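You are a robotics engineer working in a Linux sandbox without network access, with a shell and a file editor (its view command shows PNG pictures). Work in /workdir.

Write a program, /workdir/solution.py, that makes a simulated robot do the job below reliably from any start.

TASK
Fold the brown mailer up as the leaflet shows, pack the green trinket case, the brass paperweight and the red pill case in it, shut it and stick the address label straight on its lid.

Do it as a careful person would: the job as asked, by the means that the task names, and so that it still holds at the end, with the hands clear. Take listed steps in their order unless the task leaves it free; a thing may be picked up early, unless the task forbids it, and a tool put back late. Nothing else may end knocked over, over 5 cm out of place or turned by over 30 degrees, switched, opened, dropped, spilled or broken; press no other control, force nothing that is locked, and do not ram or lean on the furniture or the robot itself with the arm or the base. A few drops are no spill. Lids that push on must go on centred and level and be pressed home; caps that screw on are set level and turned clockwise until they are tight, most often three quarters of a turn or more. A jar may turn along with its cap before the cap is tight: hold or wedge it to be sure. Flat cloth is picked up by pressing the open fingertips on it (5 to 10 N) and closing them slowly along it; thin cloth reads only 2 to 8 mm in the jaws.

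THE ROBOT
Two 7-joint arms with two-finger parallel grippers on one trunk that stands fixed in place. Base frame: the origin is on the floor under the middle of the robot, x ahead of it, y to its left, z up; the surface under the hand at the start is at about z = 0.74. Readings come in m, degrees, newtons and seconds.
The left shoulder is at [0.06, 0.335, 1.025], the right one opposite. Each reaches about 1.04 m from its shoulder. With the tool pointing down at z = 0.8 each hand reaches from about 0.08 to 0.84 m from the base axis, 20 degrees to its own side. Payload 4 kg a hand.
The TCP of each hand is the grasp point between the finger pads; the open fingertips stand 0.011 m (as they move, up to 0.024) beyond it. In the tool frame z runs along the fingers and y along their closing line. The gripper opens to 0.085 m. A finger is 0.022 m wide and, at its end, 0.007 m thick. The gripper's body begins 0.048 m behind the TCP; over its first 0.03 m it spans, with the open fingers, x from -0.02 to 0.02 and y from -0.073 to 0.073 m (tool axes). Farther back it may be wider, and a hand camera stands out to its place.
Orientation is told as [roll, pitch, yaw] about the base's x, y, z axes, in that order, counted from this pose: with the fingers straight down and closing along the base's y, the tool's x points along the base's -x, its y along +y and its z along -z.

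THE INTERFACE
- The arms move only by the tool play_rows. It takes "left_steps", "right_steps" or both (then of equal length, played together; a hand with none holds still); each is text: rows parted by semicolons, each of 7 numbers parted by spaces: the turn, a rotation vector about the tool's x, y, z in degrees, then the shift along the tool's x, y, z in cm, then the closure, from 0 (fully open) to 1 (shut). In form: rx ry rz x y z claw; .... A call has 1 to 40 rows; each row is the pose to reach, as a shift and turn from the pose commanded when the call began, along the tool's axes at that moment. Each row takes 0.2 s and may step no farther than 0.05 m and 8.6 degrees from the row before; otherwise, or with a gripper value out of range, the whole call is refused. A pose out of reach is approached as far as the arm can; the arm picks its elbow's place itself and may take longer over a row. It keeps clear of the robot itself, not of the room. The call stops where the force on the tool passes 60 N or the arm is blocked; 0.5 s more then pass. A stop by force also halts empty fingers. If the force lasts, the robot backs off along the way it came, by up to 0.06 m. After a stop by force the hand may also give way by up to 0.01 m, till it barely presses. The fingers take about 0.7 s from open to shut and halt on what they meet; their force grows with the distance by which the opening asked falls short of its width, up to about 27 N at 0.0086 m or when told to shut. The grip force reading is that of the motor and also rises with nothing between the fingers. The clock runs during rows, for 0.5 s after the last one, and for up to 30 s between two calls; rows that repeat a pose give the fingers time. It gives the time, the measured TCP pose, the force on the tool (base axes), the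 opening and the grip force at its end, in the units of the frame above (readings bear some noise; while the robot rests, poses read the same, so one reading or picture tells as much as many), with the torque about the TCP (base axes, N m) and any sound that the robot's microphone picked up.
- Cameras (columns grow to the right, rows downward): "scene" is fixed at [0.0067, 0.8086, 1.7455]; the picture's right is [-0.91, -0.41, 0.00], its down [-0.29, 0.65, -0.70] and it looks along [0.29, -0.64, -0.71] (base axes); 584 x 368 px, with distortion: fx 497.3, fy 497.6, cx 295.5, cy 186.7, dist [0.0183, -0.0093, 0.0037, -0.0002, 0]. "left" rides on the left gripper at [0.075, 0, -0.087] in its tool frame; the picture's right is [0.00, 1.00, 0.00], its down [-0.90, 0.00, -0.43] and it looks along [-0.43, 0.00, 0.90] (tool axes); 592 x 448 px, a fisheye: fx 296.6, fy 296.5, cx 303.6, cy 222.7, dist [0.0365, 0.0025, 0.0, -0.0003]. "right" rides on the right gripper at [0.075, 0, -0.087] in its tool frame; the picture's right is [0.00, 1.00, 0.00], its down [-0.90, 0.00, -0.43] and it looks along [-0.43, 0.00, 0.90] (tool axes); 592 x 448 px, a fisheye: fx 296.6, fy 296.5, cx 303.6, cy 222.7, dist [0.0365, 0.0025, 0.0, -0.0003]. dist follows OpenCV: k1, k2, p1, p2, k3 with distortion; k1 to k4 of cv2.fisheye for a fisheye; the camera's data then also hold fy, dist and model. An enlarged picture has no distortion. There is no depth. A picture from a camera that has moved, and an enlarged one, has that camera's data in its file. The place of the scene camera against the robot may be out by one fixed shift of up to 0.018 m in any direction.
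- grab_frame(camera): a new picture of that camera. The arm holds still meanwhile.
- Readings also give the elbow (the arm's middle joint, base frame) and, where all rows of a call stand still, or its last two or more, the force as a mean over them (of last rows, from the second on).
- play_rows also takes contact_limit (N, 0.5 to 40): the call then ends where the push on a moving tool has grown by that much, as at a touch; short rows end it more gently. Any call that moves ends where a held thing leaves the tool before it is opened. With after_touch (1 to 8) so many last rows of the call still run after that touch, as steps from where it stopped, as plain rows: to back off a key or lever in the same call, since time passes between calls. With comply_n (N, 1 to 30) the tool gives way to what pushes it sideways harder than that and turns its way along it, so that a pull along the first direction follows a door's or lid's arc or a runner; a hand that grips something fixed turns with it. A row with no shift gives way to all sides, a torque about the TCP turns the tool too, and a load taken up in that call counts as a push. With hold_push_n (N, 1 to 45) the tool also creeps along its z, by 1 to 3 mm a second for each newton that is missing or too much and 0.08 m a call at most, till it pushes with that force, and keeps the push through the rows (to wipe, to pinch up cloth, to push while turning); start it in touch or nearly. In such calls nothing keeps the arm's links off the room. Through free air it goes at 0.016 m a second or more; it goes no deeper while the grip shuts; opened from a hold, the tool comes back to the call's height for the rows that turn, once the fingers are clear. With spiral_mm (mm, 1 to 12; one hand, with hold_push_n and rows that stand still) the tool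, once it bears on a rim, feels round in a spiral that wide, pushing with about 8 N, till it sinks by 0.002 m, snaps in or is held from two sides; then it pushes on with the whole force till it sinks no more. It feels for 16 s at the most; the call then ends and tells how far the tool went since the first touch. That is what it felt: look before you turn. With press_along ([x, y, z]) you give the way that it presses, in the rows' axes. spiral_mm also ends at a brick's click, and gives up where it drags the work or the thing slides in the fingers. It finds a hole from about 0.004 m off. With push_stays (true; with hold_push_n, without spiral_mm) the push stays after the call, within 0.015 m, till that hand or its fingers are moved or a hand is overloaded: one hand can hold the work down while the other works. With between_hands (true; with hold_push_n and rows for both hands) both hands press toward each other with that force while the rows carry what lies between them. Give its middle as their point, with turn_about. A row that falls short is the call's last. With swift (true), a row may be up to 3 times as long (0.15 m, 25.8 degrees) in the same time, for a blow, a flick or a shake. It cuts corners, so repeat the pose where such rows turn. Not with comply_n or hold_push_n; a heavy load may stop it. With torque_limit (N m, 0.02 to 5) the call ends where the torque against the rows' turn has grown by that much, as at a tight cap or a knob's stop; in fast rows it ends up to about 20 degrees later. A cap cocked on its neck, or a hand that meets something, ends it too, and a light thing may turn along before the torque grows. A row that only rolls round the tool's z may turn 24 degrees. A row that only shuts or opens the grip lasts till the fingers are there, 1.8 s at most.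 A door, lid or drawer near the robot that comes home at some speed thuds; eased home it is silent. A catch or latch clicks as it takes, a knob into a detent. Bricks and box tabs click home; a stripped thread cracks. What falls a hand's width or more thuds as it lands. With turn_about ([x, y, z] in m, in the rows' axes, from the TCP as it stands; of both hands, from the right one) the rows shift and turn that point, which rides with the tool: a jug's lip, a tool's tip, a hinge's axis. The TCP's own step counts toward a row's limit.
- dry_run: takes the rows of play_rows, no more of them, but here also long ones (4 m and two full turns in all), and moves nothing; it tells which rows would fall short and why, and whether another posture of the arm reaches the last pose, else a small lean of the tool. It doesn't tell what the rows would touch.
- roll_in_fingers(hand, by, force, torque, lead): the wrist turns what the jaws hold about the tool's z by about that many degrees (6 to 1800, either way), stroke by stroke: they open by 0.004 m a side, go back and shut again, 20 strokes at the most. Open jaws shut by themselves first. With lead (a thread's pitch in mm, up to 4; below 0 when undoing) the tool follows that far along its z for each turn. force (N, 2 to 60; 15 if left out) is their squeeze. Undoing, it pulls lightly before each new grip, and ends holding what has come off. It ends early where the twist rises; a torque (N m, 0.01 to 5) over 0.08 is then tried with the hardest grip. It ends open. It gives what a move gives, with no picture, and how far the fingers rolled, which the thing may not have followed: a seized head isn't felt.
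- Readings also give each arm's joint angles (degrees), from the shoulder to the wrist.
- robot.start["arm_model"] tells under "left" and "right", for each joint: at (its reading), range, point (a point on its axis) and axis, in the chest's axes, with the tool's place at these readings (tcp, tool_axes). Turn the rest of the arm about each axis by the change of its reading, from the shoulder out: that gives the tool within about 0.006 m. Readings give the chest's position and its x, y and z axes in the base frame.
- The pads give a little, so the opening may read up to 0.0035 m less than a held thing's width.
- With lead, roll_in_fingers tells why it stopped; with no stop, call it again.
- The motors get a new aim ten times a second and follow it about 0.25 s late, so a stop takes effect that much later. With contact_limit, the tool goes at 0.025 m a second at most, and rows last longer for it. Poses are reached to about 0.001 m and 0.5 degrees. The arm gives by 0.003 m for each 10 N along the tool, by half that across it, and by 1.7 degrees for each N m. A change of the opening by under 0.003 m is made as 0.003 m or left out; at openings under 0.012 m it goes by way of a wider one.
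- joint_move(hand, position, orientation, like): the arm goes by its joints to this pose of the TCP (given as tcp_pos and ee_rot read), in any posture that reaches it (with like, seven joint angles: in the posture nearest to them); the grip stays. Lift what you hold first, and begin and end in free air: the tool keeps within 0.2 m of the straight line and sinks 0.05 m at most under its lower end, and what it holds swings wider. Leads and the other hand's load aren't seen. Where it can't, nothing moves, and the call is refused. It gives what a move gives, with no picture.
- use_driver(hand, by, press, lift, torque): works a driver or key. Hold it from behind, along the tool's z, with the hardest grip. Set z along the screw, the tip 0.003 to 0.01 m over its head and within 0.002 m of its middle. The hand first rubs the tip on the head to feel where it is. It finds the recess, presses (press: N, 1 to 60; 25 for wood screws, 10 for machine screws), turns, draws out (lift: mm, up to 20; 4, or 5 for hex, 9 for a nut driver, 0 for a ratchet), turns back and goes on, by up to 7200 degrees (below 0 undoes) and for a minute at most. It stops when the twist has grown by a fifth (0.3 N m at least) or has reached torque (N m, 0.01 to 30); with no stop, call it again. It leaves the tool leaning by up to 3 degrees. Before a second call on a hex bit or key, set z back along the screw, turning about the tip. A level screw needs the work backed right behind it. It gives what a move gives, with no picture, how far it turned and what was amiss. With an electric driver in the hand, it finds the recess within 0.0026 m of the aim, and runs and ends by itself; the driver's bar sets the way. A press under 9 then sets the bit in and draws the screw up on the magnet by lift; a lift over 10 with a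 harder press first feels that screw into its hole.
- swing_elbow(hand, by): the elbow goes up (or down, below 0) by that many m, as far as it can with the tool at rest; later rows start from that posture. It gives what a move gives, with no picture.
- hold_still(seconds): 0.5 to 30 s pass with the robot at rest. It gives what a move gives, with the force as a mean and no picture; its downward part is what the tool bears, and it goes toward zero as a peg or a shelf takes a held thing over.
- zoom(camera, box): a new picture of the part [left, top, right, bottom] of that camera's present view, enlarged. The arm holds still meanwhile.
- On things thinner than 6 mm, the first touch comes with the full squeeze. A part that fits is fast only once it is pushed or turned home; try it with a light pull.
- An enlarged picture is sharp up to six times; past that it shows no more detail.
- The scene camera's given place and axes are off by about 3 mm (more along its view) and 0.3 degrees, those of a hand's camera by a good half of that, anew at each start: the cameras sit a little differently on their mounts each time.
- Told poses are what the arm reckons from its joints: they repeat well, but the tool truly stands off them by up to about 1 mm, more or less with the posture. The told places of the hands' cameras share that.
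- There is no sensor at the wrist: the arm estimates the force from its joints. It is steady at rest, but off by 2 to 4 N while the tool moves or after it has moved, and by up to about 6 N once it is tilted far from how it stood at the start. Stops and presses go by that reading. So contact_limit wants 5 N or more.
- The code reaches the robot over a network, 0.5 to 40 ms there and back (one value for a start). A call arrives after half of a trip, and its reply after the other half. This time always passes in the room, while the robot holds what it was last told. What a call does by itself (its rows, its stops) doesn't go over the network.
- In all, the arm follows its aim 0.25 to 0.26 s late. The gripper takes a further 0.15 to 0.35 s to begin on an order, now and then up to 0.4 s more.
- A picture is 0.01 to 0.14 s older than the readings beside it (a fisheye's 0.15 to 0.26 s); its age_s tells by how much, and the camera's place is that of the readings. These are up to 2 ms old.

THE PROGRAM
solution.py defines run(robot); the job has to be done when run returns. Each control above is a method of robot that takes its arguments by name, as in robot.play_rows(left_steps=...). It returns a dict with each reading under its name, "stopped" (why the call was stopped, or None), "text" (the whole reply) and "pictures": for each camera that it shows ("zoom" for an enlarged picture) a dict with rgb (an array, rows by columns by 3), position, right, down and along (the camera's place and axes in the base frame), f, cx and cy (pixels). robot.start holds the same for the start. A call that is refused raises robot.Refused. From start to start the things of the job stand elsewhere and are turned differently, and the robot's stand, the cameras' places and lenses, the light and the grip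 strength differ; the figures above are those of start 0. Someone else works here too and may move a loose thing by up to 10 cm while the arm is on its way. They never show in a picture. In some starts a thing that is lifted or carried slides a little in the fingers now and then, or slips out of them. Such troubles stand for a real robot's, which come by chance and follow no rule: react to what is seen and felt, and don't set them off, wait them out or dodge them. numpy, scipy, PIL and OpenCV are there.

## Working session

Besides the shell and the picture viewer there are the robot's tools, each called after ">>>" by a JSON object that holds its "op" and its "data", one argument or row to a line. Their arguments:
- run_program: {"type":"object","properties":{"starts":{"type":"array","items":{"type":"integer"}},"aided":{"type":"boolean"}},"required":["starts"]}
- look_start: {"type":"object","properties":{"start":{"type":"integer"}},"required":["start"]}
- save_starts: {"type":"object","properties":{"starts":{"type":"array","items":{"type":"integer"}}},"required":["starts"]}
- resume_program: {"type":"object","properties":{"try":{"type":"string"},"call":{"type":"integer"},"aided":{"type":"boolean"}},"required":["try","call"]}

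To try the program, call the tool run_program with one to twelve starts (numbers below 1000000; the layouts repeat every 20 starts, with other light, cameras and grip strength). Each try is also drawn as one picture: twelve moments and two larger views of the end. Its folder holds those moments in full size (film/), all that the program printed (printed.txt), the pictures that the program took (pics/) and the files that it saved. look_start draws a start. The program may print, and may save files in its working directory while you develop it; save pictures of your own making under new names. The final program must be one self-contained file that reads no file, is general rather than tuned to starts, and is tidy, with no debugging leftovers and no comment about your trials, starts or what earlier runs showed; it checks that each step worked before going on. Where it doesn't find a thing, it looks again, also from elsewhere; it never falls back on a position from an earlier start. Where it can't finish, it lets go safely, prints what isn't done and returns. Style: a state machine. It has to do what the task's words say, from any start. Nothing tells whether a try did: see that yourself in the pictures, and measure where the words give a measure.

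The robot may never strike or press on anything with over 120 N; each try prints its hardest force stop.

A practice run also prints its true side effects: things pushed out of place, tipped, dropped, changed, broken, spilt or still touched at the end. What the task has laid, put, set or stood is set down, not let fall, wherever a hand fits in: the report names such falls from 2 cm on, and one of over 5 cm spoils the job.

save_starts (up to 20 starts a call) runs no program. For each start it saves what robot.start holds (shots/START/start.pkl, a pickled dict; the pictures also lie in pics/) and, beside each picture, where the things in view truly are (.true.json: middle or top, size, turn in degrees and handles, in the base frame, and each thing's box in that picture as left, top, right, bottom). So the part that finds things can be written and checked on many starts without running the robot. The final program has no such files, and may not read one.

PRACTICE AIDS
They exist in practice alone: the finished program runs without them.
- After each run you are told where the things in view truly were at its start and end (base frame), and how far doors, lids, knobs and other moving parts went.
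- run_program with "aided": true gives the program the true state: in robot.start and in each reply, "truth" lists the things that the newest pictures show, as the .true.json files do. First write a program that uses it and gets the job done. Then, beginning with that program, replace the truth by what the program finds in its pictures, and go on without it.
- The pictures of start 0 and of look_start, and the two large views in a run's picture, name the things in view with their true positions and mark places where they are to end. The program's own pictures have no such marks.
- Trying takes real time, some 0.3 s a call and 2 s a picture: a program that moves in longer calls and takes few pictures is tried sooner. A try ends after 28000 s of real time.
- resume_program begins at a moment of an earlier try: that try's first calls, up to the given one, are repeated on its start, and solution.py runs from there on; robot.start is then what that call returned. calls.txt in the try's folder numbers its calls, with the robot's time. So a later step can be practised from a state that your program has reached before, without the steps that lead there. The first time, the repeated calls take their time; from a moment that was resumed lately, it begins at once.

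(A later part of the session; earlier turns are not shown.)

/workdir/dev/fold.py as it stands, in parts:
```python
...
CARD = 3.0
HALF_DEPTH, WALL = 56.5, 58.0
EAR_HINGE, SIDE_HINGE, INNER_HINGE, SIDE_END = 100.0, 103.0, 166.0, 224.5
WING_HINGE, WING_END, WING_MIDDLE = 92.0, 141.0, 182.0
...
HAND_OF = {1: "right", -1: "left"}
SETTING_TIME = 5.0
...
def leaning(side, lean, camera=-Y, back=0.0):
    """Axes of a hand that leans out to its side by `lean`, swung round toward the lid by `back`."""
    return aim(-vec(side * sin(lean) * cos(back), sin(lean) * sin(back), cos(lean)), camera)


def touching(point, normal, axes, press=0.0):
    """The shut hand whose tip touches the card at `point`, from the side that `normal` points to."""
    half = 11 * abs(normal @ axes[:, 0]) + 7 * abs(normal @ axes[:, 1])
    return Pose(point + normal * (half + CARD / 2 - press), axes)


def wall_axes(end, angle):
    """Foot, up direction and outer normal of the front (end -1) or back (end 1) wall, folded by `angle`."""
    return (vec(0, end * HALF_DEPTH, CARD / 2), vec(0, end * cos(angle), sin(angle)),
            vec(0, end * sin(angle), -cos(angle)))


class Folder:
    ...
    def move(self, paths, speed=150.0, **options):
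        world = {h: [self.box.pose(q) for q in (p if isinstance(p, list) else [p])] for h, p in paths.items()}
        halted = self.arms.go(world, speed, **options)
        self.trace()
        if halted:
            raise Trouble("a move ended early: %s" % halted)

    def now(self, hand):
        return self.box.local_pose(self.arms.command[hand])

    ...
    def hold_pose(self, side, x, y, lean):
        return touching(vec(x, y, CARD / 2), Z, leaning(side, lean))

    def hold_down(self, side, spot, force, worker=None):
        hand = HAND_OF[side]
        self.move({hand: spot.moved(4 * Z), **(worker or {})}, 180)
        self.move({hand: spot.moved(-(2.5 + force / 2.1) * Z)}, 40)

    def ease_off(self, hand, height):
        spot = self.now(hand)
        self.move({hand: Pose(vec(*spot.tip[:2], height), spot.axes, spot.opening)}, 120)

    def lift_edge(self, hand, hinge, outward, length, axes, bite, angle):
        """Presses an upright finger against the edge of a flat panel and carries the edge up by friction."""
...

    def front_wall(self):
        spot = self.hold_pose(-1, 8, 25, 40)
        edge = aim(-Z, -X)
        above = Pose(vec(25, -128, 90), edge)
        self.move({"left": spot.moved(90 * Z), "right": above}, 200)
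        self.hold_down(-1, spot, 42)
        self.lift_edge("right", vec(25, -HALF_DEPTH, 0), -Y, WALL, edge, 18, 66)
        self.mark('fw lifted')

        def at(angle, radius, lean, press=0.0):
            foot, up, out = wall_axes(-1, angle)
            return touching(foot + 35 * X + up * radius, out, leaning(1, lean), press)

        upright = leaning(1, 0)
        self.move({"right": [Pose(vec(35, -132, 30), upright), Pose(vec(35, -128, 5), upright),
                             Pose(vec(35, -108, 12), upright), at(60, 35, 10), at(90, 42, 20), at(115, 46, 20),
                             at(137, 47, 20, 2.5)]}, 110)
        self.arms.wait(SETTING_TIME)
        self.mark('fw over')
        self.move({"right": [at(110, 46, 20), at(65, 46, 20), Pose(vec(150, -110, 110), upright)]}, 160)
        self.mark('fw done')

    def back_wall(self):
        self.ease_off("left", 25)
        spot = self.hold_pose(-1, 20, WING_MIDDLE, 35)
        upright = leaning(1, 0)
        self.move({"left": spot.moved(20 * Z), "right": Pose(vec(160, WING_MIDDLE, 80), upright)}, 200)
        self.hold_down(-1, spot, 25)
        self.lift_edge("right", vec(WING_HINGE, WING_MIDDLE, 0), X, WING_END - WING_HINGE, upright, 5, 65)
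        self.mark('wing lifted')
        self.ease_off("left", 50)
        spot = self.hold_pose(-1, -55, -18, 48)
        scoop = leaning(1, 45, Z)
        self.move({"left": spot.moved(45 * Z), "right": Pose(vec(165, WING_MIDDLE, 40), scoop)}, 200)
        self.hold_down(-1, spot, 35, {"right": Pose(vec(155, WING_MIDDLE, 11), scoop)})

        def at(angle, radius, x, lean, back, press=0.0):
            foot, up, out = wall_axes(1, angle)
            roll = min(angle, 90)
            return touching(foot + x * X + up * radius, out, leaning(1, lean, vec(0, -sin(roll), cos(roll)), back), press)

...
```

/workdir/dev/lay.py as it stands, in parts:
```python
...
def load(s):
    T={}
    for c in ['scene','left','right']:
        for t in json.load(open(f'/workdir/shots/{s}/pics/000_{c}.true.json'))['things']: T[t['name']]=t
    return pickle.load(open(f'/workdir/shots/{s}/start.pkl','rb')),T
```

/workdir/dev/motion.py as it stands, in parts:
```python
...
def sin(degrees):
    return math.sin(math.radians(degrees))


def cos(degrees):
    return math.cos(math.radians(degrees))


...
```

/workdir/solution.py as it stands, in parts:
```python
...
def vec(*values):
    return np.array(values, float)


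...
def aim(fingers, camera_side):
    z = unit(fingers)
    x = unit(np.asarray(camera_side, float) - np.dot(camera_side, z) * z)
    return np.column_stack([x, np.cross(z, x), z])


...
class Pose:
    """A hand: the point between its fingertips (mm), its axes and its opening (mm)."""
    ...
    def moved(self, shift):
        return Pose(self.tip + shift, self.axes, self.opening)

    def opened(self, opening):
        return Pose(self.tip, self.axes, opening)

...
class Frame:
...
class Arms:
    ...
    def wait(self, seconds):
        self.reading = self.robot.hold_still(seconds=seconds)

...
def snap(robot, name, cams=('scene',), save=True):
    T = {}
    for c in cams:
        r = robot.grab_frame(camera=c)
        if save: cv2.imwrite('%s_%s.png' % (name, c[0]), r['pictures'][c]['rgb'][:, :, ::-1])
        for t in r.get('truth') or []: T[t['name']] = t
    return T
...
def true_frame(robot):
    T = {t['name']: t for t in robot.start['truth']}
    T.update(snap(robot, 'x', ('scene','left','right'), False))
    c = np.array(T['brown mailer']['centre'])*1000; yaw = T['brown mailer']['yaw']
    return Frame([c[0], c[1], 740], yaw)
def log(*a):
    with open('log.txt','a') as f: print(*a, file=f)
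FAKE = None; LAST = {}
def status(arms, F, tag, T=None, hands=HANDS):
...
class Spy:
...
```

```bash
cd /workdir && cat dev/fake.py dev/cam.py dev/lay.py dev/mont.py && ls runs && ls runs/013* && cat runs/013*/log.txt | cut -c1-260
```

```text
"""Offline kinematic stand-in: IK feasibility + hand/hand + hand/table clearance."""
import numpy as np, pickle, sys
from scipy.spatial.transform import Rotation as Rot
sys.path.insert(0, '/workdir/dev')
from lay import load
R0 = np.diag([-1.0, 1.0, -1.0])
def rod(a, t):
    K = np.array([[0,-a[2],a[1]],[a[2],0,-a[0]],[-a[1],a[0],0]])
    return np.eye(3)+np.sin(t)*K+(1-np.cos(t))*K@K
class Arm:
    def __init__(s, m):
        s.q0=np.radians(m['at']); s.lim=np.radians(m['range']); s.pt=np.array(m['point'])+[0,0,1.0247]
        s.ax=np.array(m['axis']); s.ax/=np.linalg.norm(s.ax,axis=1)[:,None]
        s.tcp=np.array(m['tcp'])+[0,0,1.0247]; s.R=Rot.from_matrix(np.array(m['tool_axes']).T).as_matrix(); s.q=s.q0.copy()
    def fk(s,q):
        R=np.eye(3); t=np.zeros(3); P=[];A=[]
        for i in range(7):
            P.append(R@s.pt[i]+t); A.append(R@s.ax[i])
            r=rod(s.ax[i],q[i]-s.q0[i]); t=t+R@(s.pt[i]-r@s.pt[i]); R=R@r
        p=R@s.tcp+t; P=np.array(P);A=np.array(A)
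        return p,R@s.R,np.vstack([np.cross(A,p-P).T,A.T]),P
    def ik(s,p,R,q,it=25,null=True):
        q=q.copy()
        for k in range(it):
            pp,RR,J,P=s.fk(q); e=np.r_[p-pp,0.3*Rot.from_matrix(R@RR.T).as_rotvec()]; J=J*np.array([1,1,1,.3,.3,.3])[:,None]
            lo=q-s.lim[:,0]; hi=s.lim[:,1]-q; m=np.radians(15)
            g=np.maximum(0,m-lo)-np.maximum(0,m-hi)
            if np.abs(e).max()<2e-4 and (k>=3 or not g.any()): break
            free=np.ones(7)
            for _ in range(3):
                Jf=J*free; Ji=Jf.T@np.linalg.inv(Jf@Jf.T+2e-5*np.eye(6)); dq=Ji@e
                if null and k<3: dq+=np.clip((np.diag(free)-Ji@Jf)@g*0.5,-0.03,0.03)
                bad=((q+dq<s.lim[:,0])|(q+dq>s.lim[:,1]))&(free>0)&(np.minimum(lo,hi)<1e-6)
                if not bad.any(): break
                free[bad]=0
            dq*=min(1,0.3/max(1e-9,np.abs(dq).max())); q=np.clip(q+dq,s.lim[:,0],s.lim[:,1])
        pp,RR,_,_=s.fk(q)
        return q,np.linalg.norm(p-pp)*1000,np.degrees(Rot.from_matrix(R@RR.T).magnitude())
    def margin(s,q=None):
        q=s.q if q is None else q
        m=np.degrees(np.minimum(q-s.lim[:,0],s.lim[:,1]-q)); return m.min(),int(m.argmin())+1
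def reach(w): return np.sqrt(57.5**2-(w/2-5.5)**2)-33.2
def boxes(w):
    """(lo,hi) boxes in the tool frame about the TCP, mm"""
    t=reach(w); h=w/2; B=[]
    for sg in (1,-1):
        def add(x,y0,y1,z0,z1): B.append(([-x,min(sg*y0,sg*y1),z0],[x,max(sg*y0,sg*y1),z1]))
        add(11,h,h+7,t-8,t); add(11,h,h+12,t-38,t-8); add(14,h,h+29,t-52,t-39)
        yo=63+10*w/85; y0=h+31
        for k in range(4):
            z1=t-52+(-70-(t-52))*k/4; z0=t-52+(-70-(t-52))*(k+1)/4
            add(17,max(0,h*(1-k/3)),y0+(yo-y0)*(k+1)/4,z0,z1)
    B+=[([-20,-35,-80],[20,35,-44]),([-20,-42-31*w/85,-95],[20,42+31*w/85,-70]),([-37,-26,-300],[37,26,-78]),([-26,-40,-300],[26,40,-78]),
        ([60,-18,-116],[98,18,-76]),([37,-12,-118],[62,12,-100]),([-58,-16,-124],[-35,16,-81]),([37,-46,-183],[82,46,-136])]
    return np.array(B,float)
def cloud(w,step=8):
    out=[]
    for lo,hi in boxes(w):
        g=[np.linspace(lo[i],hi[i],max(2,int((hi[i]-lo[i])/step)+1)) for i in range(3)]
        G=np.stack(np.meshgrid(*g,indexing='ij'),-1).reshape(-1,3)
        out.append(G[(np.isclose(G,lo)|np.isclose(G,hi)).sum(1)>=2])
    return np.vstack(out)
_C={}
def hand_points(p,R,w):
    k=round(w/2)*2
    if k not in _C: _C[k]=cloud(min(k,85))
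    return p+_C[k]@R.T
def dist(points,p,R,w,detail=False):
    B=boxes(w); L=(points-p)@R
    d=np.maximum(B[None,:,0]-L[:,None],L[:,None]-B[None,:,1])
    D=np.linalg.norm(np.maximum(d,0),axis=2)+np.minimum(d.max(2),0)
    if detail:
        i,j=np.unravel_index(D.argmin(),D.shape); return D[i,j],i,L[i]
    return D.min()
class Fake:
    class Refused(Exception): pass
    def __init__(s,n):
        s.start,s.T=load(n); s.n=n; s.start['truth']=list(s.T.values()); s.clock=0; s.notes=[]; s.tag=''; s.calls=0
        s.arm={h:Arm(s.start['arm_model'][h]) for h in ('left','right')}
        s.cmd={h:(np.array(s.start[h+'_tcp_pos']),Rot.from_euler('xyz',s.start[h+'_ee_rot'],degrees=True).as_matrix()@R0,85.) for h in s.arm}
        s.stats={}; s.trace=[]
    def reply(s):
        r={'stopped':None,'text':'','clock':s.clock,'pictures':s.start['pictures'],'truth':s.start['truth']}
        for h,(p,R,w) in s.cmd.items():
            r[h+'_tcp_pos']=p.tolist(); r[h+'_ee_rot']=Rot.from_matrix(R@R0).as_euler('xyz',degrees=True).tolist()
            r[h+'_force']=[0,0,0]; r[h+'_moment']=[0,0,0]; r[h+'_gripper_width']=w/1000; r[h+'_gripper_force']=0; r[h+'_joint angles']=np.degrees(s.arm[h].q).tolist()
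        return r
    def check(s,errs):
        st=s.stats.setdefault(s.tag,{'err':(0,''),'margin':(999,''),'hh':999,'table':(999,'')})
        for h,e in errs.items():
            st['err']=max(st['err'],(e,h[0])); m,j=s.arm[h].margin(); st['margin']=min(st['margin'],(m,h[0]+str(j)))
        (pl,Rl,wl),(pr,Rr,wr)=s.cmd['left'],s.cmd['right']
        Lp,Rp=hand_points(pl*1000,Rl,wl),hand_points(pr*1000,Rr,wr)
        if np.linalg.norm(pl-pr)<0.45: st['hh']=min(st['hh'],dist(Lp,pr*1000,Rr,wr))
        S={}
        for h,a in s.arm.items():
            p,R,_,P=a.fk(a.q); pts=[P[1],P[3],P[5],p-R[:,2]*0.13]
            S[h]=np.vstack([np.linspace(pts[i],pts[i+1],14) for i in range(3)])*1000
        st['aa']=min(st.get('aa',999),np.linalg.norm(S['left'][:,None]-S['right'][None],axis=2).min()-100)
        for P,(p,R,w),h in ((Lp,s.cmd['left'],'l'),(Rp,s.cmd['right'],'r')):
            far=((P-p*1000)@R[:,2])<reach(w)-9
            st['table']=min(st['table'],(P[far,2].min()-min(740,P[:,2].min()),h))
        s.trace.append((s.tag,dict(s.cmd),{h:np.degrees(a.q) for h,a in s.arm.items()}))
    def play_rows(s,left_steps=None,right_steps=None,**k):
        s.calls+=1
        rows={h:np.array([[float(v) for v in r.split()] for r in t.split(';')]) for h,t in (('left',left_steps),('right',right_steps)) if t}
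        base=dict(s.cmd); n=len(next(iter(rows.values()))); assert n<=40
        for i in range(n):
            errs={}
            for h,r in rows.items():
                p0,Rb,_=base[h]; p=p0+Rb@r[i,3:6]/100; R=Rb@Rot.from_rotvec(r[i,:3],degrees=True).as_matrix()
                lim=3 if k.get('swift') else 1
                assert np.linalg.norm(p-s.cmd[h][0])<=0.05*lim and np.degrees(Rot.from_matrix(R@s.cmd[h][1].T).magnitude())<=8.6*lim,(s.tag,'step')
                s.cmd[h]=(p,R,85*(1-r[i,6])); a=s.arm[h]; a.q,ep,er=a.ik(p,R,a.q); errs[h]=max(ep,er)
            s.check(errs)
        s.clock+=0.2*n+0.5
        return s.reply()
    def joint_move(s,hand,position,orientation,like=None):
        s.calls+=1
        a=s.arm[hand]; p=np.array(position); R=Rot.from_euler('xyz',orientation,degrees=True).as_matrix()@R0
        seeds=[np.radians(like)] if like is not None else [np.r_[a.q[:6],a.q[6]+d] for d in (0,-2,2,-4,4)]
        best=min((a.ik(p,R,np.clip(q,a.lim[:,0],a.lim[:,1]),80) for q in seeds),key=lambda r:(max(r[1:])>0.5,np.abs(r[0]-a.q).sum()))
        a.q=best[0]; s.cmd[hand]=(p,R,s.cmd[hand][2]); s.check({hand:max(best[1:])}); s.clock+=3
        return s.reply()
    def hold_still(s,seconds): s.clock+=seconds; return s.reply()
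    def grab_frame(s,camera): return s.reply()
    def report(s,all=False):
        out=[]
        for t,v in s.stats.items():
            bad=[]
            if v['err'][0]>0.8: bad.append('ERR %s%.0f'%(v['err'][1],v['err'][0]))
            if v['margin'][0]<4 or all: bad.append('j:%s=%.0f'%(v['margin'][1],v['margin'][0]))
            if v['hh']<8 or all: bad.append('hh=%.0f'%v['hh'])
            if v['aa']<25 or all: bad.append('aa=%.0f'%v['aa'])
            if v['table'][0]<2 or all: bad.append('tab:%s=%.0f'%(v['table'][1],v['table'][0]))
            if bad: out.append('%s[%s]'%(t,' '.join(bad)))
        return 't=%.0f '%s.clock+' '.join(out)
if __name__=='__main__':
    import importlib.util, os
    spec=importlib.util.spec_from_file_location('sol','/workdir/solution.py'); m=importlib.util.module_from_spec(spec); spec.loader.exec_module(m)
    os.makedirs('/tmp/fk',exist_ok=True); os.chdir('/tmp/fk')
    al='-a' in sys.argv
    for n in [int(a) for a in sys.argv[1:] if a!='-a'] or range(20):
        f=Fake(n)
        if os.environ.get('POSE'):
            x,y,a=map(float,os.environ['POSE'].split(',')); f.T['brown mailer'].update(centre=[x/1000,y/1000,0.741],yaw=a)
        m.FAKE=f; m.run(f); print(n,f.report(al))
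import numpy as np, cv2
def project(pic, P):
    P = np.asarray(P, float); d = P - np.asarray(pic['position'])
    x = d @ np.asarray(pic['right']); y = d @ np.asarray(pic['down']); z = d @ np.asarray(pic['along'])
    f = pic['f']; fy = pic.get('fy', f); k = pic.get('dist')
    if pic.get('model') == 'fisheye':
        r = np.hypot(x, y) + 1e-12; th = np.arctan2(r, z); t2 = th*th
        s = th*(1+t2*(k[0]+t2*(k[1]+t2*(k[2]+t2*k[3]))))/r
        a, b = x*s, y*s
    else:
        z = np.maximum(z, 1e-4)
        a, b = x/z, y/z
        if k is not None:
            r2 = a*a+b*b; g = 1+r2*(k[0]+r2*(k[1]+r2*k[4]))
            a, b = a*g+2*k[2]*a*b+k[3]*(r2+2*a*a), b*g+k[2]*(r2+2*b*b)+2*k[3]*a*b
    return np.stack([pic['cx']+f*a, pic['cy']+fy*b], -1)
def rect(pic, o, ex, ey, nx, ny):
    g = np.asarray(o)+np.arange(nx)[None,:,None]*np.asarray(ex)+np.arange(ny)[:,None,None]*np.asarray(ey)
    uv = project(pic, g).astype(np.float32)
    return cv2.remap(pic['rgb'], uv[...,0], uv[...,1], cv2.INTER_CUBIC)
import json,pickle,sys,numpy as np
def load(s):
    T={}
    for c in ['scene','left','right']:
        for t in json.load(open(f'/workdir/shots/{s}/pics/000_{c}.true.json'))['things']: T[t['name']]=t
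    return pickle.load(open(f'/workdir/shots/{s}/start.pkl','rb')),T
import sys,cv2,numpy as np,os
def mont(files,cols,h,out='/workdir/v.png',rot=False):
    ims=[]
    for f in files:
        x=cv2.imread(f if f.endswith('.png') else f+'.png')
        if x is None: print('missing',f); continue
        if rot: x=cv2.rotate(x,cv2.ROTATE_180)
        x=cv2.resize(x,(int(x.shape[1]*h/x.shape[0]),h),interpolation=cv2.INTER_CUBIC if h>x.shape[0] else cv2.INTER_AREA)
        cv2.putText(x,os.path.basename(f).replace('.png',''),(4,16),0,0.55,(0,255,255),2)
        ims.append(x)
    rows=[np.hstack(ims[i:i+cols]) for i in range(0,len(ims),cols)]
    W=max(r.shape[1] for r in rows)
    cv2.imwrite(out,np.vstack([np.pad(r,((0,0),(0,W-r.shape[1]),(0,0))) for r in rows]))
if __name__=='__main__':
    a=sys.argv[1:]; rot=False
    if a[0]=='-r': rot=True; a=a[1:]
    mont(a[2:],int(a[0]),int(a[1]),rot=rot)
002_start3
003_start3
004_start15
005_start15
006_start1
006_start15
006_start6
007_start1
007_start15
007_start6
008_start1
008_start15
009_start1
009_start15
009_start6
010_start1
010_start15
010_start3
011_start15
011_start3
012_start17
013_start17
01_lifted_l.png
01_lifted_r.png
01_lifted_s.png
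02_fwlifted_l.png
02_fwlifted_r.png
02_fwlifted_s.png
03_fwover_l.png
03_fwover_r.png
03_fwover_s.png
04_fwdone_l.png
04_fwdone_r.png
04_fwdone_s.png
05_lifted_l.png
05_lifted_r.png
05_lifted_s.png
06_winglifted_l.png
06_winglifted_r.png
06_winglifted_s.png
07_bw15_l.png
07_bw15_r.png
07_bw15_s.png
08_bw45_l.png
08_bw45_r.png
08_bw45_s.png
09_bw88_l.png
09_bw88_r.png
09_bw88_s.png
10_bwover_l.png
10_bwover_r.png
10_bwover_s.png
11_bwdone_l.png
11_bwdone_r.png
11_bwdone_s.png
12_earover_l.png
12_earover_r.png
12_earover_s.png
13_eardone_l.png
13_eardone_r.png
13_eardone_s.png
14_earover_l.png
14_earover_r.png
14_earover_s.png
15_eardone_l.png
15_eardone_r.png
15_eardone_s.png
16_lifted_l.png
16_lifted_r.png
16_lifted_s.png
17_chainlifted_l.png
17_chainlifted_r.png
17_chainlifted_s.png
18_scoopin_l.png
18_scoopin_r.png
18_scoopin_s.png
19_outerup_l.png
19_outerup_r.png
19_outerup_s.png
20_released_l.png
20_released_r.png
20_released_s.png
21_rolledflat_l.png
21_rolledflat_r.png
21_rolledflat_s.png
22_rolled230_l.png
22_rolled230_r.png
22_rolled230_s.png
23_rolled255_l.png
23_rolled255_r.png
23_rolled255_s.png
24_pinched_l.png
24_pinched_r.png
24_pinched_s.png
25_pressed_l.png
25_pressed_r.png
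25_pressed_s.png
26_letgo_l.png
26_letgo_r.png
26_letgo_s.png
calls.txt
film
film.png
log.txt
pics
printed.txt
solution.py
#13 01 lifted 7.9 t=26 L[10,30,5] e[2,5,20] F[-7,-2,38] R[26,-91,44] e[1,-8,2] F[3,-13,9] FW=52 |471,-31,741 y-79 t0
#17 02 fw lifted t=27 R[25,-129,49] e[0,0,0] F[0,2,-1] FW=22 |471,-31,741 y-79 t0
#22 03 fw over t=38 R[35,-31,39] e[0,-3,-1] F[0,-4,-1] FW=129 |474,-31,741 y-79 t0
#26 04 fw done t=40 R[150,-110,110] e[0,0,0] F[-2,-1,0] FW=74 |474,-31,741 y-79 t0
#36 05 lifted 0.5 t=50 L[21,182,3] e[1,0,11] F[-4,-4,19] R[119,182,39] e[1,0,-1] F[0,0,0]  |473,-31,742 y-79 t0
#40 06 wing lifted t=51 R[155,181,40] e[-1,-1,-1] F[1,0,1]  |473,-31,742 y-79 t0
#48 07 bw 15 t=61 L[-55,-18,6] e[0,0,17] F[-8,-4,43] R[112,179,34] e[0,0,-1] F[1,-1,-1] FW=74 |473,-31,741 y-79 t0
#52 08 bw 45 t=63 R[96,146,74] e[0,0,0] F[2,1,0] FW=74 |473,-31,741 y-79 t0
#56 09 bw 88 t=65 R[70,73,101] e[0,0,0] F[3,1,-1] FW=74 |473,-31,741 y-79 t0
#61 10 bw over t=72 R[58,5,63] e[0,0,0] F[1,1,0] FW=74 |473,-32,741 y-79 t0
#65 11 bw done t=75 R[180,117,82] e[0,-1,0] F[0,-1,-2] FW=74 |473,-32,741 y-79 t0
#74 12 ear over t=85 L[1,-5,5] e[1,0,14] F[-7,-4,31] R[78,28,25] e[0,0,-1] F[1,1,-2] FW=74 |473,-32,741 y-79 t0
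#78 13 ear done t=87 R[175,14,30] e[0,0,0] F[0,1,-1] FW=74 |473,-32,741 y-79 t0
#84 14 ear over t=94 R[78,-27,25] e[0,0,-1] F[2,1,0] FW=69 rfe=151 |474,-32,741 y-79 t0
#88 15 ear done t=96 R[175,-14,30] e[0,0,0] F[1,0,-1] FW=68 rfe=86 |474,-33,741 y-79 t0
#95 16 lifted 3.9 t=102 R[196,-1,55] e[4,-1,5] F[5,-2,11] FW=68 rfe=86 rT=3 rI=69 |474,-33,741 y-79 t0
#99 17 chain lifted t=103 R[240,0,51] e[0,0,0] F[0,2,-2] FW=68 rfe=86 rI=32 |474,-33,741 y-79 t0
#103 18 scoop in t=105 R[175,0,9] e[5,0,1] F[10,-1,-1] FW=68 rfe=86 rO=5 rT=13 rI=72 |474,-33,741 y-79 t0
#107 19 outer up t=107 R[110,0,43] e[1,0,0] F[2,2,-3] FW=68 rfe=87 rO=4 rT=94 rI=54 |474,-31,741 y-78 t0
#111 20 released t=109 R[201,-7,70] e[1,-1,0] F[0,1,-1] w41.1 FW=68 rfe=86 rT=59 rI=38 |474,-31,741 y-78 t0
#115 21 rolled flat t=112 R[105,-6,57] e[0,0,-1] F[0,0,0] w41.1 FW=68 rfe=86 rT=59 rI=37 |474,-31,741 y-78 t0
#119 22 rolled 230 t=114 R[92,-6,34] e[0,0,0] F[1,0,0] w41.1 FW=68 rfe=86 rT=59 rI=37 |474,-31,741 y-78 t0
#123 23 rolled 255 t=115 R[96,-6,23] e[0,0,0] F[-1,-1,1] w22.1 FW=68 rfe=88 rT=59 rI=37 |474,-32,741 y-78 t0
#127 24 pinched t=116 R[103,-6,21] e[4,0,0] F[4,-1,0] w3.1 FW=69 rfe=90 rT=59 rI=37 |474,-32,741 y-78 t0
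#131 25 pressed t=118 R[103,-4,17] e[4,2,4] F[4,4,8] w3.1 FW=74 rfe=90 rT=59 rI=37 |474,-32,741 y-78 t0
#135 26 let go t=121 R[99,-6,102] e[-1,0,-1] F[0,-2,-2] w24.7 FW=74 rfe=86 rT=59 rI=37 |474,-32,741 y-78 t0
```

View /workdir/start0/pics/000_scene.png

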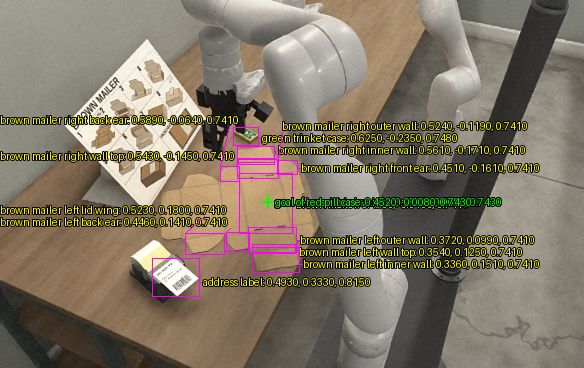

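```bash
cd /workdir && head -20 runs/013_start17/calls.txt | cut -c1-150; tail -3 runs/013_start17/calls.txt | cut -c1-150; cat dev/build.sh; python3 - <<'E'
import sys; sys.path.insert(0,'dev')
from lay import load
import numpy as np
for s in range(20):
    st,T=load(s); m=T['brown mailer']; c=np.array(m['centre'])*1000; a=np.radians(m['yaw']); R=np.array([[np.cos(a),np.sin(a)],[-np.sin(a),np.cos(a)]])
    out='%2d c=%4.0f,%4.0f,%.1f y=%4.0f'%(s,c[0],c[1],c[2],m['yaw'])
    for k,t in T.items():
        if not k.startswith('brown mailer') and not k.startswith('goal'):
            p=np.array(t.get('centre') or t.get('top'))*1000; out+=' | %s %.0f,%.0f'%(k.split()[0][:5],p[0],p[1])
            if 'label' in k and 'yaw' in t: out+=' y%.0f'%t['yaw']
    print(out)
E
```

```text
1 0.5 s grab_frame
2 0.6 s grab_frame
3 0.6 s grab_frame
4 16.6 s joint_move
5 19.2 s play_rows
6 20.3 s play_rows
7 21.6 s play_rows
8 22.7 s play_rows
9 24.4 s play_rows
10 26.1 s play_rows
11 26.2 s grab_frame
12 26.2 s grab_frame
13 26.3 s grab_frame
14 27.2 s play_rows
15 27.2 s grab_frame
16 27.3 s grab_frame
17 27.3 s grab_frame
18 32.1 s play_rows
19 37.6 s hold_still
20 37.6 s grab_frame
133 121.3 s grab_frame
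134 121.4 s grab_frame
135 121.4 s grab_frame
cd /workdir; cat dev/motion.py dev/fold.py dev/dbg.py dev/stub.py > solution.py
 0 c= 448, -10,741.0 y= -55 | green 625,-235 | brass 458,-350 | red 338,-247 | addre 493,333 y-107
 1 c= 406, -52,741.0 y= -90 | green 683,-174 | brass 533,-248 | red 405,-363 | addre 468,310 y-89 | label 543,310 y-89
 2 c= 436,  76,741.0 y= -61 | green 383,-179 | brass 556,-254 | red 648,-172 | addre 350,400 y-94 | label 424,395 y-94
 3 c= 332,  47,741.0 y= -92 | green 315,-329 | brass 491,-197 | red 426,-308 | addre 465,299 y-53 | maile 811,137 | label 524,344 y-53
 4 c= 432, 124,741.0 y= -81 | green 651,-71 | brass 337,-184 | red 502,-138 | addre 354,390 y-62 | label 420,424 y-62
 5 c= 472, -53,741.0 y= -66 | green 578,-313 | brass 416,-333 | red 374,-231 | addre 396,278 y-77
 6 c= 388,  25,741.0 y= -86 | green 677,-188 | brass 372,-300 | red 564,-233 | addre 563,235 y-112 | label 632,208 y-112
 7 c= 498, -60,741.0 y= -53 | green 715,-242 | brass 496,-298 | red 388,-330 | addre 611,217 y-60
 8 c= 413, 182,741.0 y= -90 | green 634,-57 | brass 473,-144 | red 368,-260 | addre 483,411 y-97 | label 557,401 y-97
 9 c= 556,  16,741.0 y= -83 | green 613,-249 | brass 493,-382 | red 401,-332 | addre 634,314 y-105 | label 706,295 y-105
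10 c= 538,  -6,741.0 y=-101 | green 665,-270 | brass 525,-457 | red 476,-336 | addre 642,188 y-64
11 c= 536,-157,741.0 y= -85 | green 540,-479 | brass 651,-480 | red 409,-388 | addre 652,113 y-88
12 c= 473,  -4,741.0 y=-103 | green 748,-225 | brass 552,-420 | red 379,-263 | addre 642,205 y-120 | label 707,168 y-120
13 c= 565,  31,741.0 y= -83 | green 709,-298 | brass 616,-246 | red 436,-376 | addre 605,348 y-113 | label 674,319 y-113
14 c= 450,  23,741.0 y=-109 | green 466,-235 | brass 539,-324 | red 718,-199 | addre 635,259 y-77
15 c= 482,  16,741.0 y= -90 | green 529,-370 | brass 670,-165 | red 392,-294 | addre 564,278 y-63
16 c= 486, -59,741.0 y= -73 | green 630,-354 | brass 518,-333 | red 417,-387 | addre 563,251 y-73
17 c= 465, -30,741.0 y= -80 | green 428,-292 | brass 452,-435 | red 613,-270 | addre 355,284 y-108 | label 426,261 y-108
18 c= 475,  24,741.0 y= -68 | green 379,-287 | brass 534,-294 | red 712,-218 | addre 646,291 y-83 | label 719,300 y-83
19 c= 436, -73,741.0 y= -59 | green 565,-316 | brass 482,-383 | red 585,-408 | addre 495,230 y-105
```

```bash
cd /workdir && cat > dev/stub.py <<'E'

class Trouble(Exception):
    pass

class Dev(Folder):
    def __init__(self, robot):
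        self.robot = robot; self.arms = Arms(robot); self.T = {}; self.k = 0
        if RESUME and not FAKE:
            self.__dict__.update(pickle.loads(RESUME['self'])); robot.n = RESUME['n']
            self.box = Frame(*RESUME['box']); self.arms.command = {h: Pose(*p) for h, p in RESUME['cmd'].items()}
        else: self.box = true_frame(robot)
    def trace(self): pass
    def locate(self):
        if FAKE: return
        for c in ('right', 'left', 'scene'):
            T = snap(self.robot, 'x', (c,), False)
            if 'brown mailer' in T:
                m = T['brown mailer']; self.box = Frame([m['centre'][0]*1000, m['centre'][1]*1000, 740], m['yaw']); return
    def mark(self, tag, cams='s'):
        if FAKE: FAKE.tag = tag+'+'; return
        self.k += 1
        T = {}
        for c in ('left', 'right', 'scene'):
            if c[0] in cams: T.update(snap(self.robot, '%02d_%s' % (self.k, re.sub('[^a-z0-9]', '', tag)[:10]), (c,), True))
        status(self.arms, self.box, '%02d %s' % (self.k, tag), T)
    def save(self, name):
        if FAKE: return
        keep = {k: v for k, v in self.__dict__.items() if k not in ('robot', 'arms', 'box')}
        s = dict(n=self.robot.n, box=(self.box.origin.tolist(), self.box.yaw), self=pickle.dumps(keep),
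                 cmd={h: (p.tip.tolist(), p.axes.tolist(), p.opening) for h, p in self.arms.command.items()})
        pickle.dump(s, open('state_%s.pkl' % name, 'wb'))

def run(robot):
    robot = Spy(robot)
    J = Dev(robot)
    names = list(STAGES)
    if RESUME and not FAKE: names = names[names.index(RESUME['stage'])+1:]
    try:
        for name in names:
            getattr(J, name)(); J.save(name)
            if name == LAST_STAGE: break
    except Trouble as e:
        log('TROUBLE', e); J.mark('trouble', 'lrs')
        if FAKE: print('TROUBLE', e)
E
cat > dev/build.py <<'E'
"""build.py [last=STAGE] [from=RUN:STAGE]"""
import sys, pickle, glob
o = dict(a.split('=') for a in sys.argv[1:])
res = None
if 'from' in o:
    r, st = o['from'].split(':'); d = glob.glob('/workdir/runs/%s*' % r)[0]
    res = pickle.load(open('%s/state_%s.pkl' % (d, st), 'rb')); res['stage'] = st
    print('resume', d.split('/')[-1], 'call', res['n'])
src = ''.join(open('/workdir/dev/%s.py' % n).read() for n in ('motion', 'fold', 'dbg', 'stub'))
open('/workdir/solution.py', 'w').write(src + '\nRESUME = %r\nLAST_STAGE = %r\n' % (res, o.get('last')))
E
rm dev/build.sh
python3 - <<'E'
s=open('/workdir/dev/fold.py').read()
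a=s.index("    def front_wall(self):")
new='''    def front_wall(self):
        spot = self.hold_pose(-1, 8, 25, 40)
        edge = aim(-Z, -X)
        above = Pose(vec(25, -128, 90), edge)
        self.move({"left": spot.moved(90 * Z), "right": above}, 200)
        self.hold_down(-1, spot, 42)
        self.locate()
        self.lift_edge("right", vec(25, -HALF_DEPTH, 0), -Y, WALL, edge, 18, 66)
        self.locate()

        def at(angle, radius, lean, press=0.0):
            foot, up, out = wall_axes(-1, angle)
            return touching(foot + 35 * X + up * radius, out, leaning(1, lean), press)

        upright = leaning(1, 0)
        self.move({"right": [Pose(vec(35, -132, 30), upright), Pose(vec(35, -128, 5), upright),
                             Pose(vec(35, -108, 12), upright), at(60, 35, 10), at(90, 42, 20), at(115, 46, 20),
                             at(137, 47, 20, 2.5)]}, 110)
        self.arms.wait(SETTING_TIME)
        self.mark('fw over')
        self.move({"right": [at(110, 46, 20), at(65, 46, 20), Pose(vec(150, -110, 110), upright)]}, 160)
        self.mark('fw done')

    def lift_wing(self):
        self.ease_off("left", 25)
        spot = self.hold_pose(-1, 20, WING_MIDDLE, 35)
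        upright = leaning(1, 0)
        self.move({"left": spot.moved(20 * Z), "right": Pose(vec(160, WING_MIDDLE, 80), upright)}, 200)
        self.hold_down(-1, spot, 25)
        self.locate()
        self.lift_edge("right", vec(WING_HINGE, WING_MIDDLE, 0), X, WING_END - WING_HINGE, upright, 7, 65)
        self.mark('wing lifted', 'rs')

    def back_wall(self):
        self.ease_off("left", 50)
        spot = self.hold_pose(-1, -55, -18, 48)
        scoop = leaning(1, 45, Z)
        self.move({"left": spot.moved(45 * Z), "right": Pose(vec(165, WING_MIDDLE, 40), scoop)}, 200)
        self.hold_down(-1, spot, 35, {"right": Pose(vec(160, WING_MIDDLE, 11), scoop)})
        self.locate()

        def at(angle, radius, x, lean, back, press=0.0):
            foot, up, out = wall_axes(1, angle)
            roll = min(angle, 90)
            return touching(foot + x * X + up * radius, out, leaning(1, lean, vec(0, -sin(roll), cos(roll)), back), press)

        self.move({"right": [Pose(vec(150, WING_MIDDLE, 10), scoop), Pose(vec(116, WING_MIDDLE, 10), scoop), Pose(vec(115, WING_MIDDLE - 3, 35), scoop)]}, 50)
        self.mark('bw 15')
        self.move({"right": [at(30, 120, 106, 55, 0), at(45, 115, 96, 62, 5)]}, 90)
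        self.mark('bw 45')
        self.move({"right": [at(65, 110, 80, 62, 8), at(88, 100, 70, 60, 5)]}, 110)
        self.mark('bw 88')
        self.move({"right": [at(110, 90, 60, 55, 0), at(137, 80, 58, 55, 0, 3)]}, 110)
        self.arms.wait(SETTING_TIME)
        self.mark('bw over')
        away = at(60, 100, 80, 62, 8)
        self.move({"right": [at(110, 90, 60, 55, 0), at(85, 100, 70, 60, 5), away, away.moved(vec(100, 0, 0))]}, 160)
        self.mark('bw done')

    def fold_ear(self, side, end):
        hand = HAND_OF[side]
        foot, up, out = wall_axes(end, 80)

        def at(angle, press=0.0):
            along = side * X * cos(angle) - out * sin(angle)
            normal = side * X * sin(angle) + out * cos(angle)
            return touching(foot + side * EAR_HINGE * X + up * 19 + along * 38, normal, leaning(side, 44), press)

        ready = at(0, -14)
        self.move({hand: [ready.moved(vec(side * 35, 0, 10)), ready]}, 160)
        self.move({hand: [at(a) for a in (15, 40, 65, 90, 110)] + [at(125, 1.5)]}, 120)
        self.arms.wait(SETTING_TIME - 2)
        self.mark('ear over')
        self.move({hand: [at(110), Pose(vec(side * 125, end * 14, 25), ready.axes), Pose(vec(side * 175, end * 14, 30), ready.axes)]}, 160)
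        self.mark('ear done')

    def lift_chain(self, side):
        hand = HAND_OF[side]
        upright = leaning(side, 0)
        self.move({hand: Pose(vec(side * (SIDE_END + 13), 0, 35), upright)}, 180)
        self.locate()
        self.lift_edge(hand, vec(side * INNER_HINGE, 0, 0), side * X, SIDE_END - INNER_HINGE, upright, 5, 68)
        self.mark('chain lifted')

    def side_wall(self, side):
        hand = HAND_OF[side]
        self.locate()

        def way(angle):
            return vec(side * cos(angle), 0, sin(angle))

        def on_inner(outer, top, inner, distance, press):
            joint = vec(side * SIDE_HINGE, -4, CARD / 2) + WALL * way(outer) + 7.3 * way(outer + top)
            slope = outer + top + inner
            return joint + distance * way(slope) + (CARD / 2 - press) * way(slope - 90), way(slope - 90)

        def push(outer, top, inner, distance, lean):
            point, normal = on_inner(outer, top, inner, distance, CARD / 2)
            return touching(point, normal, leaning(side, lean))

        def straddle(top, inner, distance, lean, press):
            point, normal = on_inner(90, top, inner, distance, press)
            across = way(-lean)
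            if normal @ across > 0:
                point = point + 7 * across
            opening = (SIDE_HINGE + 0.5 - side * point[0]) / cos(lean)
            return Pose(point + across * opening / 2, leaning(side, lean), opening)

        self.move({hand: [Pose(vec(side * 236, -4, 12), leaning(side, 25)), Pose(vec(side * 225, -4, 14), leaning(side, 45)),
                          Pose(vec(side * 197, -4, 16), leaning(side, 50))]}, 110)
        self.mark('scoop in')
        self.move({hand: [push(15, 5, 42, 30, 55), push(30, 5, 42, 30, 55)]}, 80)
        self.mark('outer 30')
        self.move({hand: [push(a, 5, 42, 28, 50) for a in (50, 70, 90)]}, 110)
        self.mark('outer 90')
        self.move({hand: [push(90, 25, 45, 20, 40), push(90, 45, 45, 16, 30)]}, 60)
        self.mark('flat')
        self.move({hand: [straddle(50, 45, 16, 30, 1.5)] * 2}, 40)
        self.mark('opened')
        self.move({hand: [straddle(70, 45, 16, 22, 2.5), straddle(88, 47, 20, 10, 2.5)]}, 40)
        self.mark('rolled 135')
        self.move({hand: [straddle(90, 70, 32, 0, 2)] * 2}, 40)
        self.mark('rolled 160')
        shut = Pose(vec(side * 99.4, -4, 23), leaning(side, 0))
        self.move({hand: [shut] * 3}, 40)
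        self.mark('pinched', 'lrs')
        self.move({hand: [shut.moved(-8 * Z)] * 2}, 20)
        self.mark('pressed')

    def right_ears(self):
        self.ease_off("left", 20)
        spot = self.hold_pose(-1, 0, -5, 40)
        self.hold_down(-1, spot, 30)
        self.locate()
        self.fold_ear(1, 1)
        self.fold_ear(1, -1)

    def right_chain(self):
        self.lift_chain(1)

    def right_wall(self):
        self.side_wall(1)

    def let_go(self):
        up = self.now('right').opened(25)
        self.move({'right': [up, up, up.moved(90 * Z)]}); self.mark('let go', 'lrs')


STAGES = ['settle_posture', 'front_wall', 'lift_wing', 'back_wall', 'right_ears', 'right_chain', 'right_wall', 'let_go']
'''
open('/workdir/dev/fold.py','w').write(s[:a]+new)
E
python3 dev/build.py && python3 dev/fake.py 17 15
```

```text
17 t=94 
15 t=91 
```

>>> {"op": "run_program", "data": {
  "starts": [17],
  "aided": true
}}

```text
start 17: the program ran to its end; ended at 30 s after 18 calls; force stops 1, the hardest at 60 N; side effects: order box is still touched; picture: runs/014_start17/film.png
truly, at the start (base frame, m): brown mailer middle [0.465, -0.03, 0.741], turned -80.0 degrees; green trinket case middle [0.428, -0.292, 0.748], turned 169.0 degrees; brown mailer inside top [0.469, -0.029, 0.743], turned -80.0 degrees; brass paperweight middle [0.452, -0.435, 0.748], turned 36.0 degrees; red pill case middle [0.613, -0.27, 0.749], turned -16.0 degrees; address label middle [0.355, 0.284, 0.815], turned -108.0 degrees; brown mailer left outer wall middle [0.442, 0.1, 0.741], turned to -0.0 degrees (shut 90.0, open 0.0); brown mailer left wall top middle [0.436, 0.132, 0.741], turned to 0.0 degrees (shut 90.0, open 0.0); brown mailer right inner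 wall middle [0.5, -0.224, 0.741], turned to 0.0 degrees (shut 90.0, open 0.0); brown mailer left back ear middle [0.526, 0.108, 0.741], turned to 0.0 degrees (shut 90.0, open 0.0); brown mailer left inner wall middle [0.43, 0.163, 0.741], turned to 0.0 degrees (shut 90.0, open 0.0); brown mailer left front ear middle [0.36, 0.078, 0.741], turned to -0.0 degrees (shut 90.0, open 0.0); label dispenser middle [0.426, 0.261, 0.782], turned -108.0 degrees; brown mailer right wall top middle [0.494, -0.192, 0.741], turned to 0.0 degrees (shut 90.0, open 0.0); brown mailer back wall middle [0.55, -0.015, 0.741], turned to -0.0 degrees (shut 90.0, open 0.0); brown mailer front wall middle [0.381, -0.045, 0.741], turned to 0.0 degrees (shut 90.0, open 0.0)
truly, at the end (base frame, m): brown mailer middle [0.475, -0.031, 0.741], turned -78.0 degrees; green trinket case middle [0.428, -0.292, 0.748], turned 169.0 degrees; brown mailer inside top [0.479, -0.03, 0.743], turned -78.0 degrees; brass paperweight middle [0.452, -0.435, 0.748], turned 36.0 degrees; red pill case middle [0.613, -0.27, 0.749], turned -16.0 degrees; address label middle [0.355, 0.284, 0.815], turned -108.0 degrees; brown mailer front wall middle [0.394, -0.048, 0.753], turned to 22.6 degrees (shut 90.0, open 0.0); brown mailer back wall middle [0.559, -0.013, 0.742], turned to 0.0 degrees (shut 90.0, open 0.0); brown mailer right front ear middle [0.42, -0.17, 0.752], turned to 0.4 degrees (shut 90.0, open 0.0); brown mailer left outer wall middle [0.448, 0.099, 0.742], turned to 0.7 degrees (shut 90.0, open 0.0); brown mailer left back ear middle [0.531, 0.108, 0.742], turned to 0.3 degrees (shut 90.0, open 0.0); brown mailer right outer wall middle [0.502, -0.161, 0.742], turned to 0.2 degrees (shut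 90.0, open 0.0); brown mailer right back ear middle [0.583, -0.136, 0.742], turned to 0.5 degrees (shut 90.0, open 0.0); brown mailer lid middle [0.641, 0.004, 0.742], turned to -0.0 degrees (shut 90.0, open 0.0); brown mailer left front ear middle [0.369, 0.074, 0.752], turned to 0.2 degrees (shut 90.0, open 0.0); brown mailer left wall top middle [0.441, 0.13, 0.742], turned to -0.1 degrees (shut 90.0, open 0.0)
truly, parts that move: brown mailer left outer wall turns from 90 (shut) to 0 (open) degrees: -0 at the start, -0 to 0.9 on the way, 0.7 at the end; brown mailer left wall top turns from 90 (shut) to 0 (open) degrees: 0 at the start, -0.1 to 0 on the way, -0.1 at the end; brown mailer right inner wall turns from 90 (shut) to 0 (open) degrees: 0 at the start, 0 to 0 on the way, 0 at the end; brown mailer left back ear turns from 90 (shut) to 0 (open) degrees: 0 at the start, 0 to 0.3 on the way, 0.3 at the end; brown mailer left inner wall turns from 90 (shut) to 0 (open) degrees: 0 at the start, 0 to 0 on the way, 0 at the end; brown mailer left front ear turns from 90 (shut) to 0 (open) degrees: -0 at the start, -0 to 0.2 on the way, 0.2 at the end; brown mailer right wall top turns from 90 (shut) to 0 (open) degrees: 0 at the start, 0 to 0 on the way, 0 at the end; brown mailer back wall turns from 90 (shut) to 0 (open) degrees: -0 at the start, -0 to 0.1 on the way, 0 at the end
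```

```bash
cd /workdir && cat runs/014*/log.txt | cut -c1-330; cat runs/014*/calls.txt | tr '\n' ';'; python3 dev/mont.py 3 330 runs/014*/02_trouble_*.png
```

```text
#12 01 lifted 8.3 t=26 L[9,29,5] e[2,5,20] F[-7,-1,39] R[26,-92,44] e[1,-9,2] F[2,-13,8] FW=52 |471,-31,741 y-79 t0
   #15 play_rows ['stopped in row 15 (left hand): the force on the tool passed its limit at 60 N (the readings are from after the stop); the commanded pose is now the measured one']
TROUBLE a move ended early: stopped in row 15 (left hand): the force on the tool passed its limit at 60 N (the readings are from after the stop); the commanded pose is now the measured one
#18 02 trouble t=30 R[34,-121,7] e[0,0,0] F[-1,0,0] FW=23 |475,-31,741 y-78 t0
1 0.1 s grab_frame;2 0.1 s grab_frame;3 0.2 s grab_frame;4 16.2 s joint_move;5 18.8 s play_rows;6 20.0 s play_rows;7 21.3 s play_rows;8 21.3 s grab_frame;9 22.4 s play_rows;10 24.2 s play_rows;11 25.9 s play_rows;12 25.9 s grab_frame;13 26.9 s play_rows;14 26.9 s grab_frame;15 30.4 s play_rows;16 30.4 s grab_frame;17 30.4 s grab_frame;18 30.5 s grab_frame;
```

View /workdir/v.png

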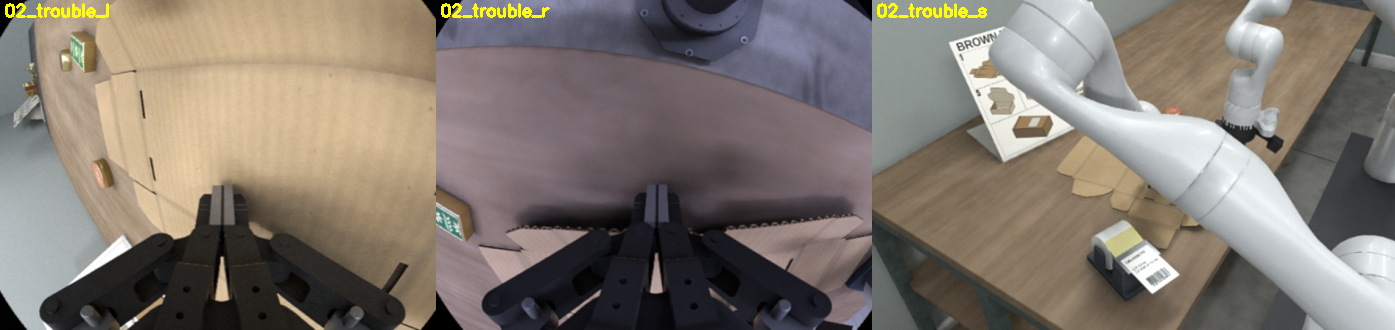

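```bash
cd /workdir && python3 - <<'E'
s=open('/workdir/dev/fold.py').read()
old=s[s.index("        upright = leaning(1, 0)\n        self.move({\"right\": [Pose(vec(35, -132, 30)"):s.index("        self.arms.wait(SETTING_TIME)\n        self.mark('fw over')")]
new='''        upright = leaning(1, 0)
        carry = [Pose(vec(35, -HALF_DEPTH - WALL * cos(a) - 12, WALL * sin(a) - 14), upright) for a in (20, 35, 50, 65)]
        self.move({"right": [Pose(vec(35, -132, 30), upright), Pose(vec(35, -130, 5), upright)] + carry
                   + [at(90, 42, 10), at(115, 46, 20), at(137, 47, 20, 2.5)]}, 110)
'''
s=s.replace(old,new)
open('/workdir/dev/fold.py','w').write(s)
E
python3 dev/build.py && python3 dev/fake.py 17
```

```text
17 t=95 
```

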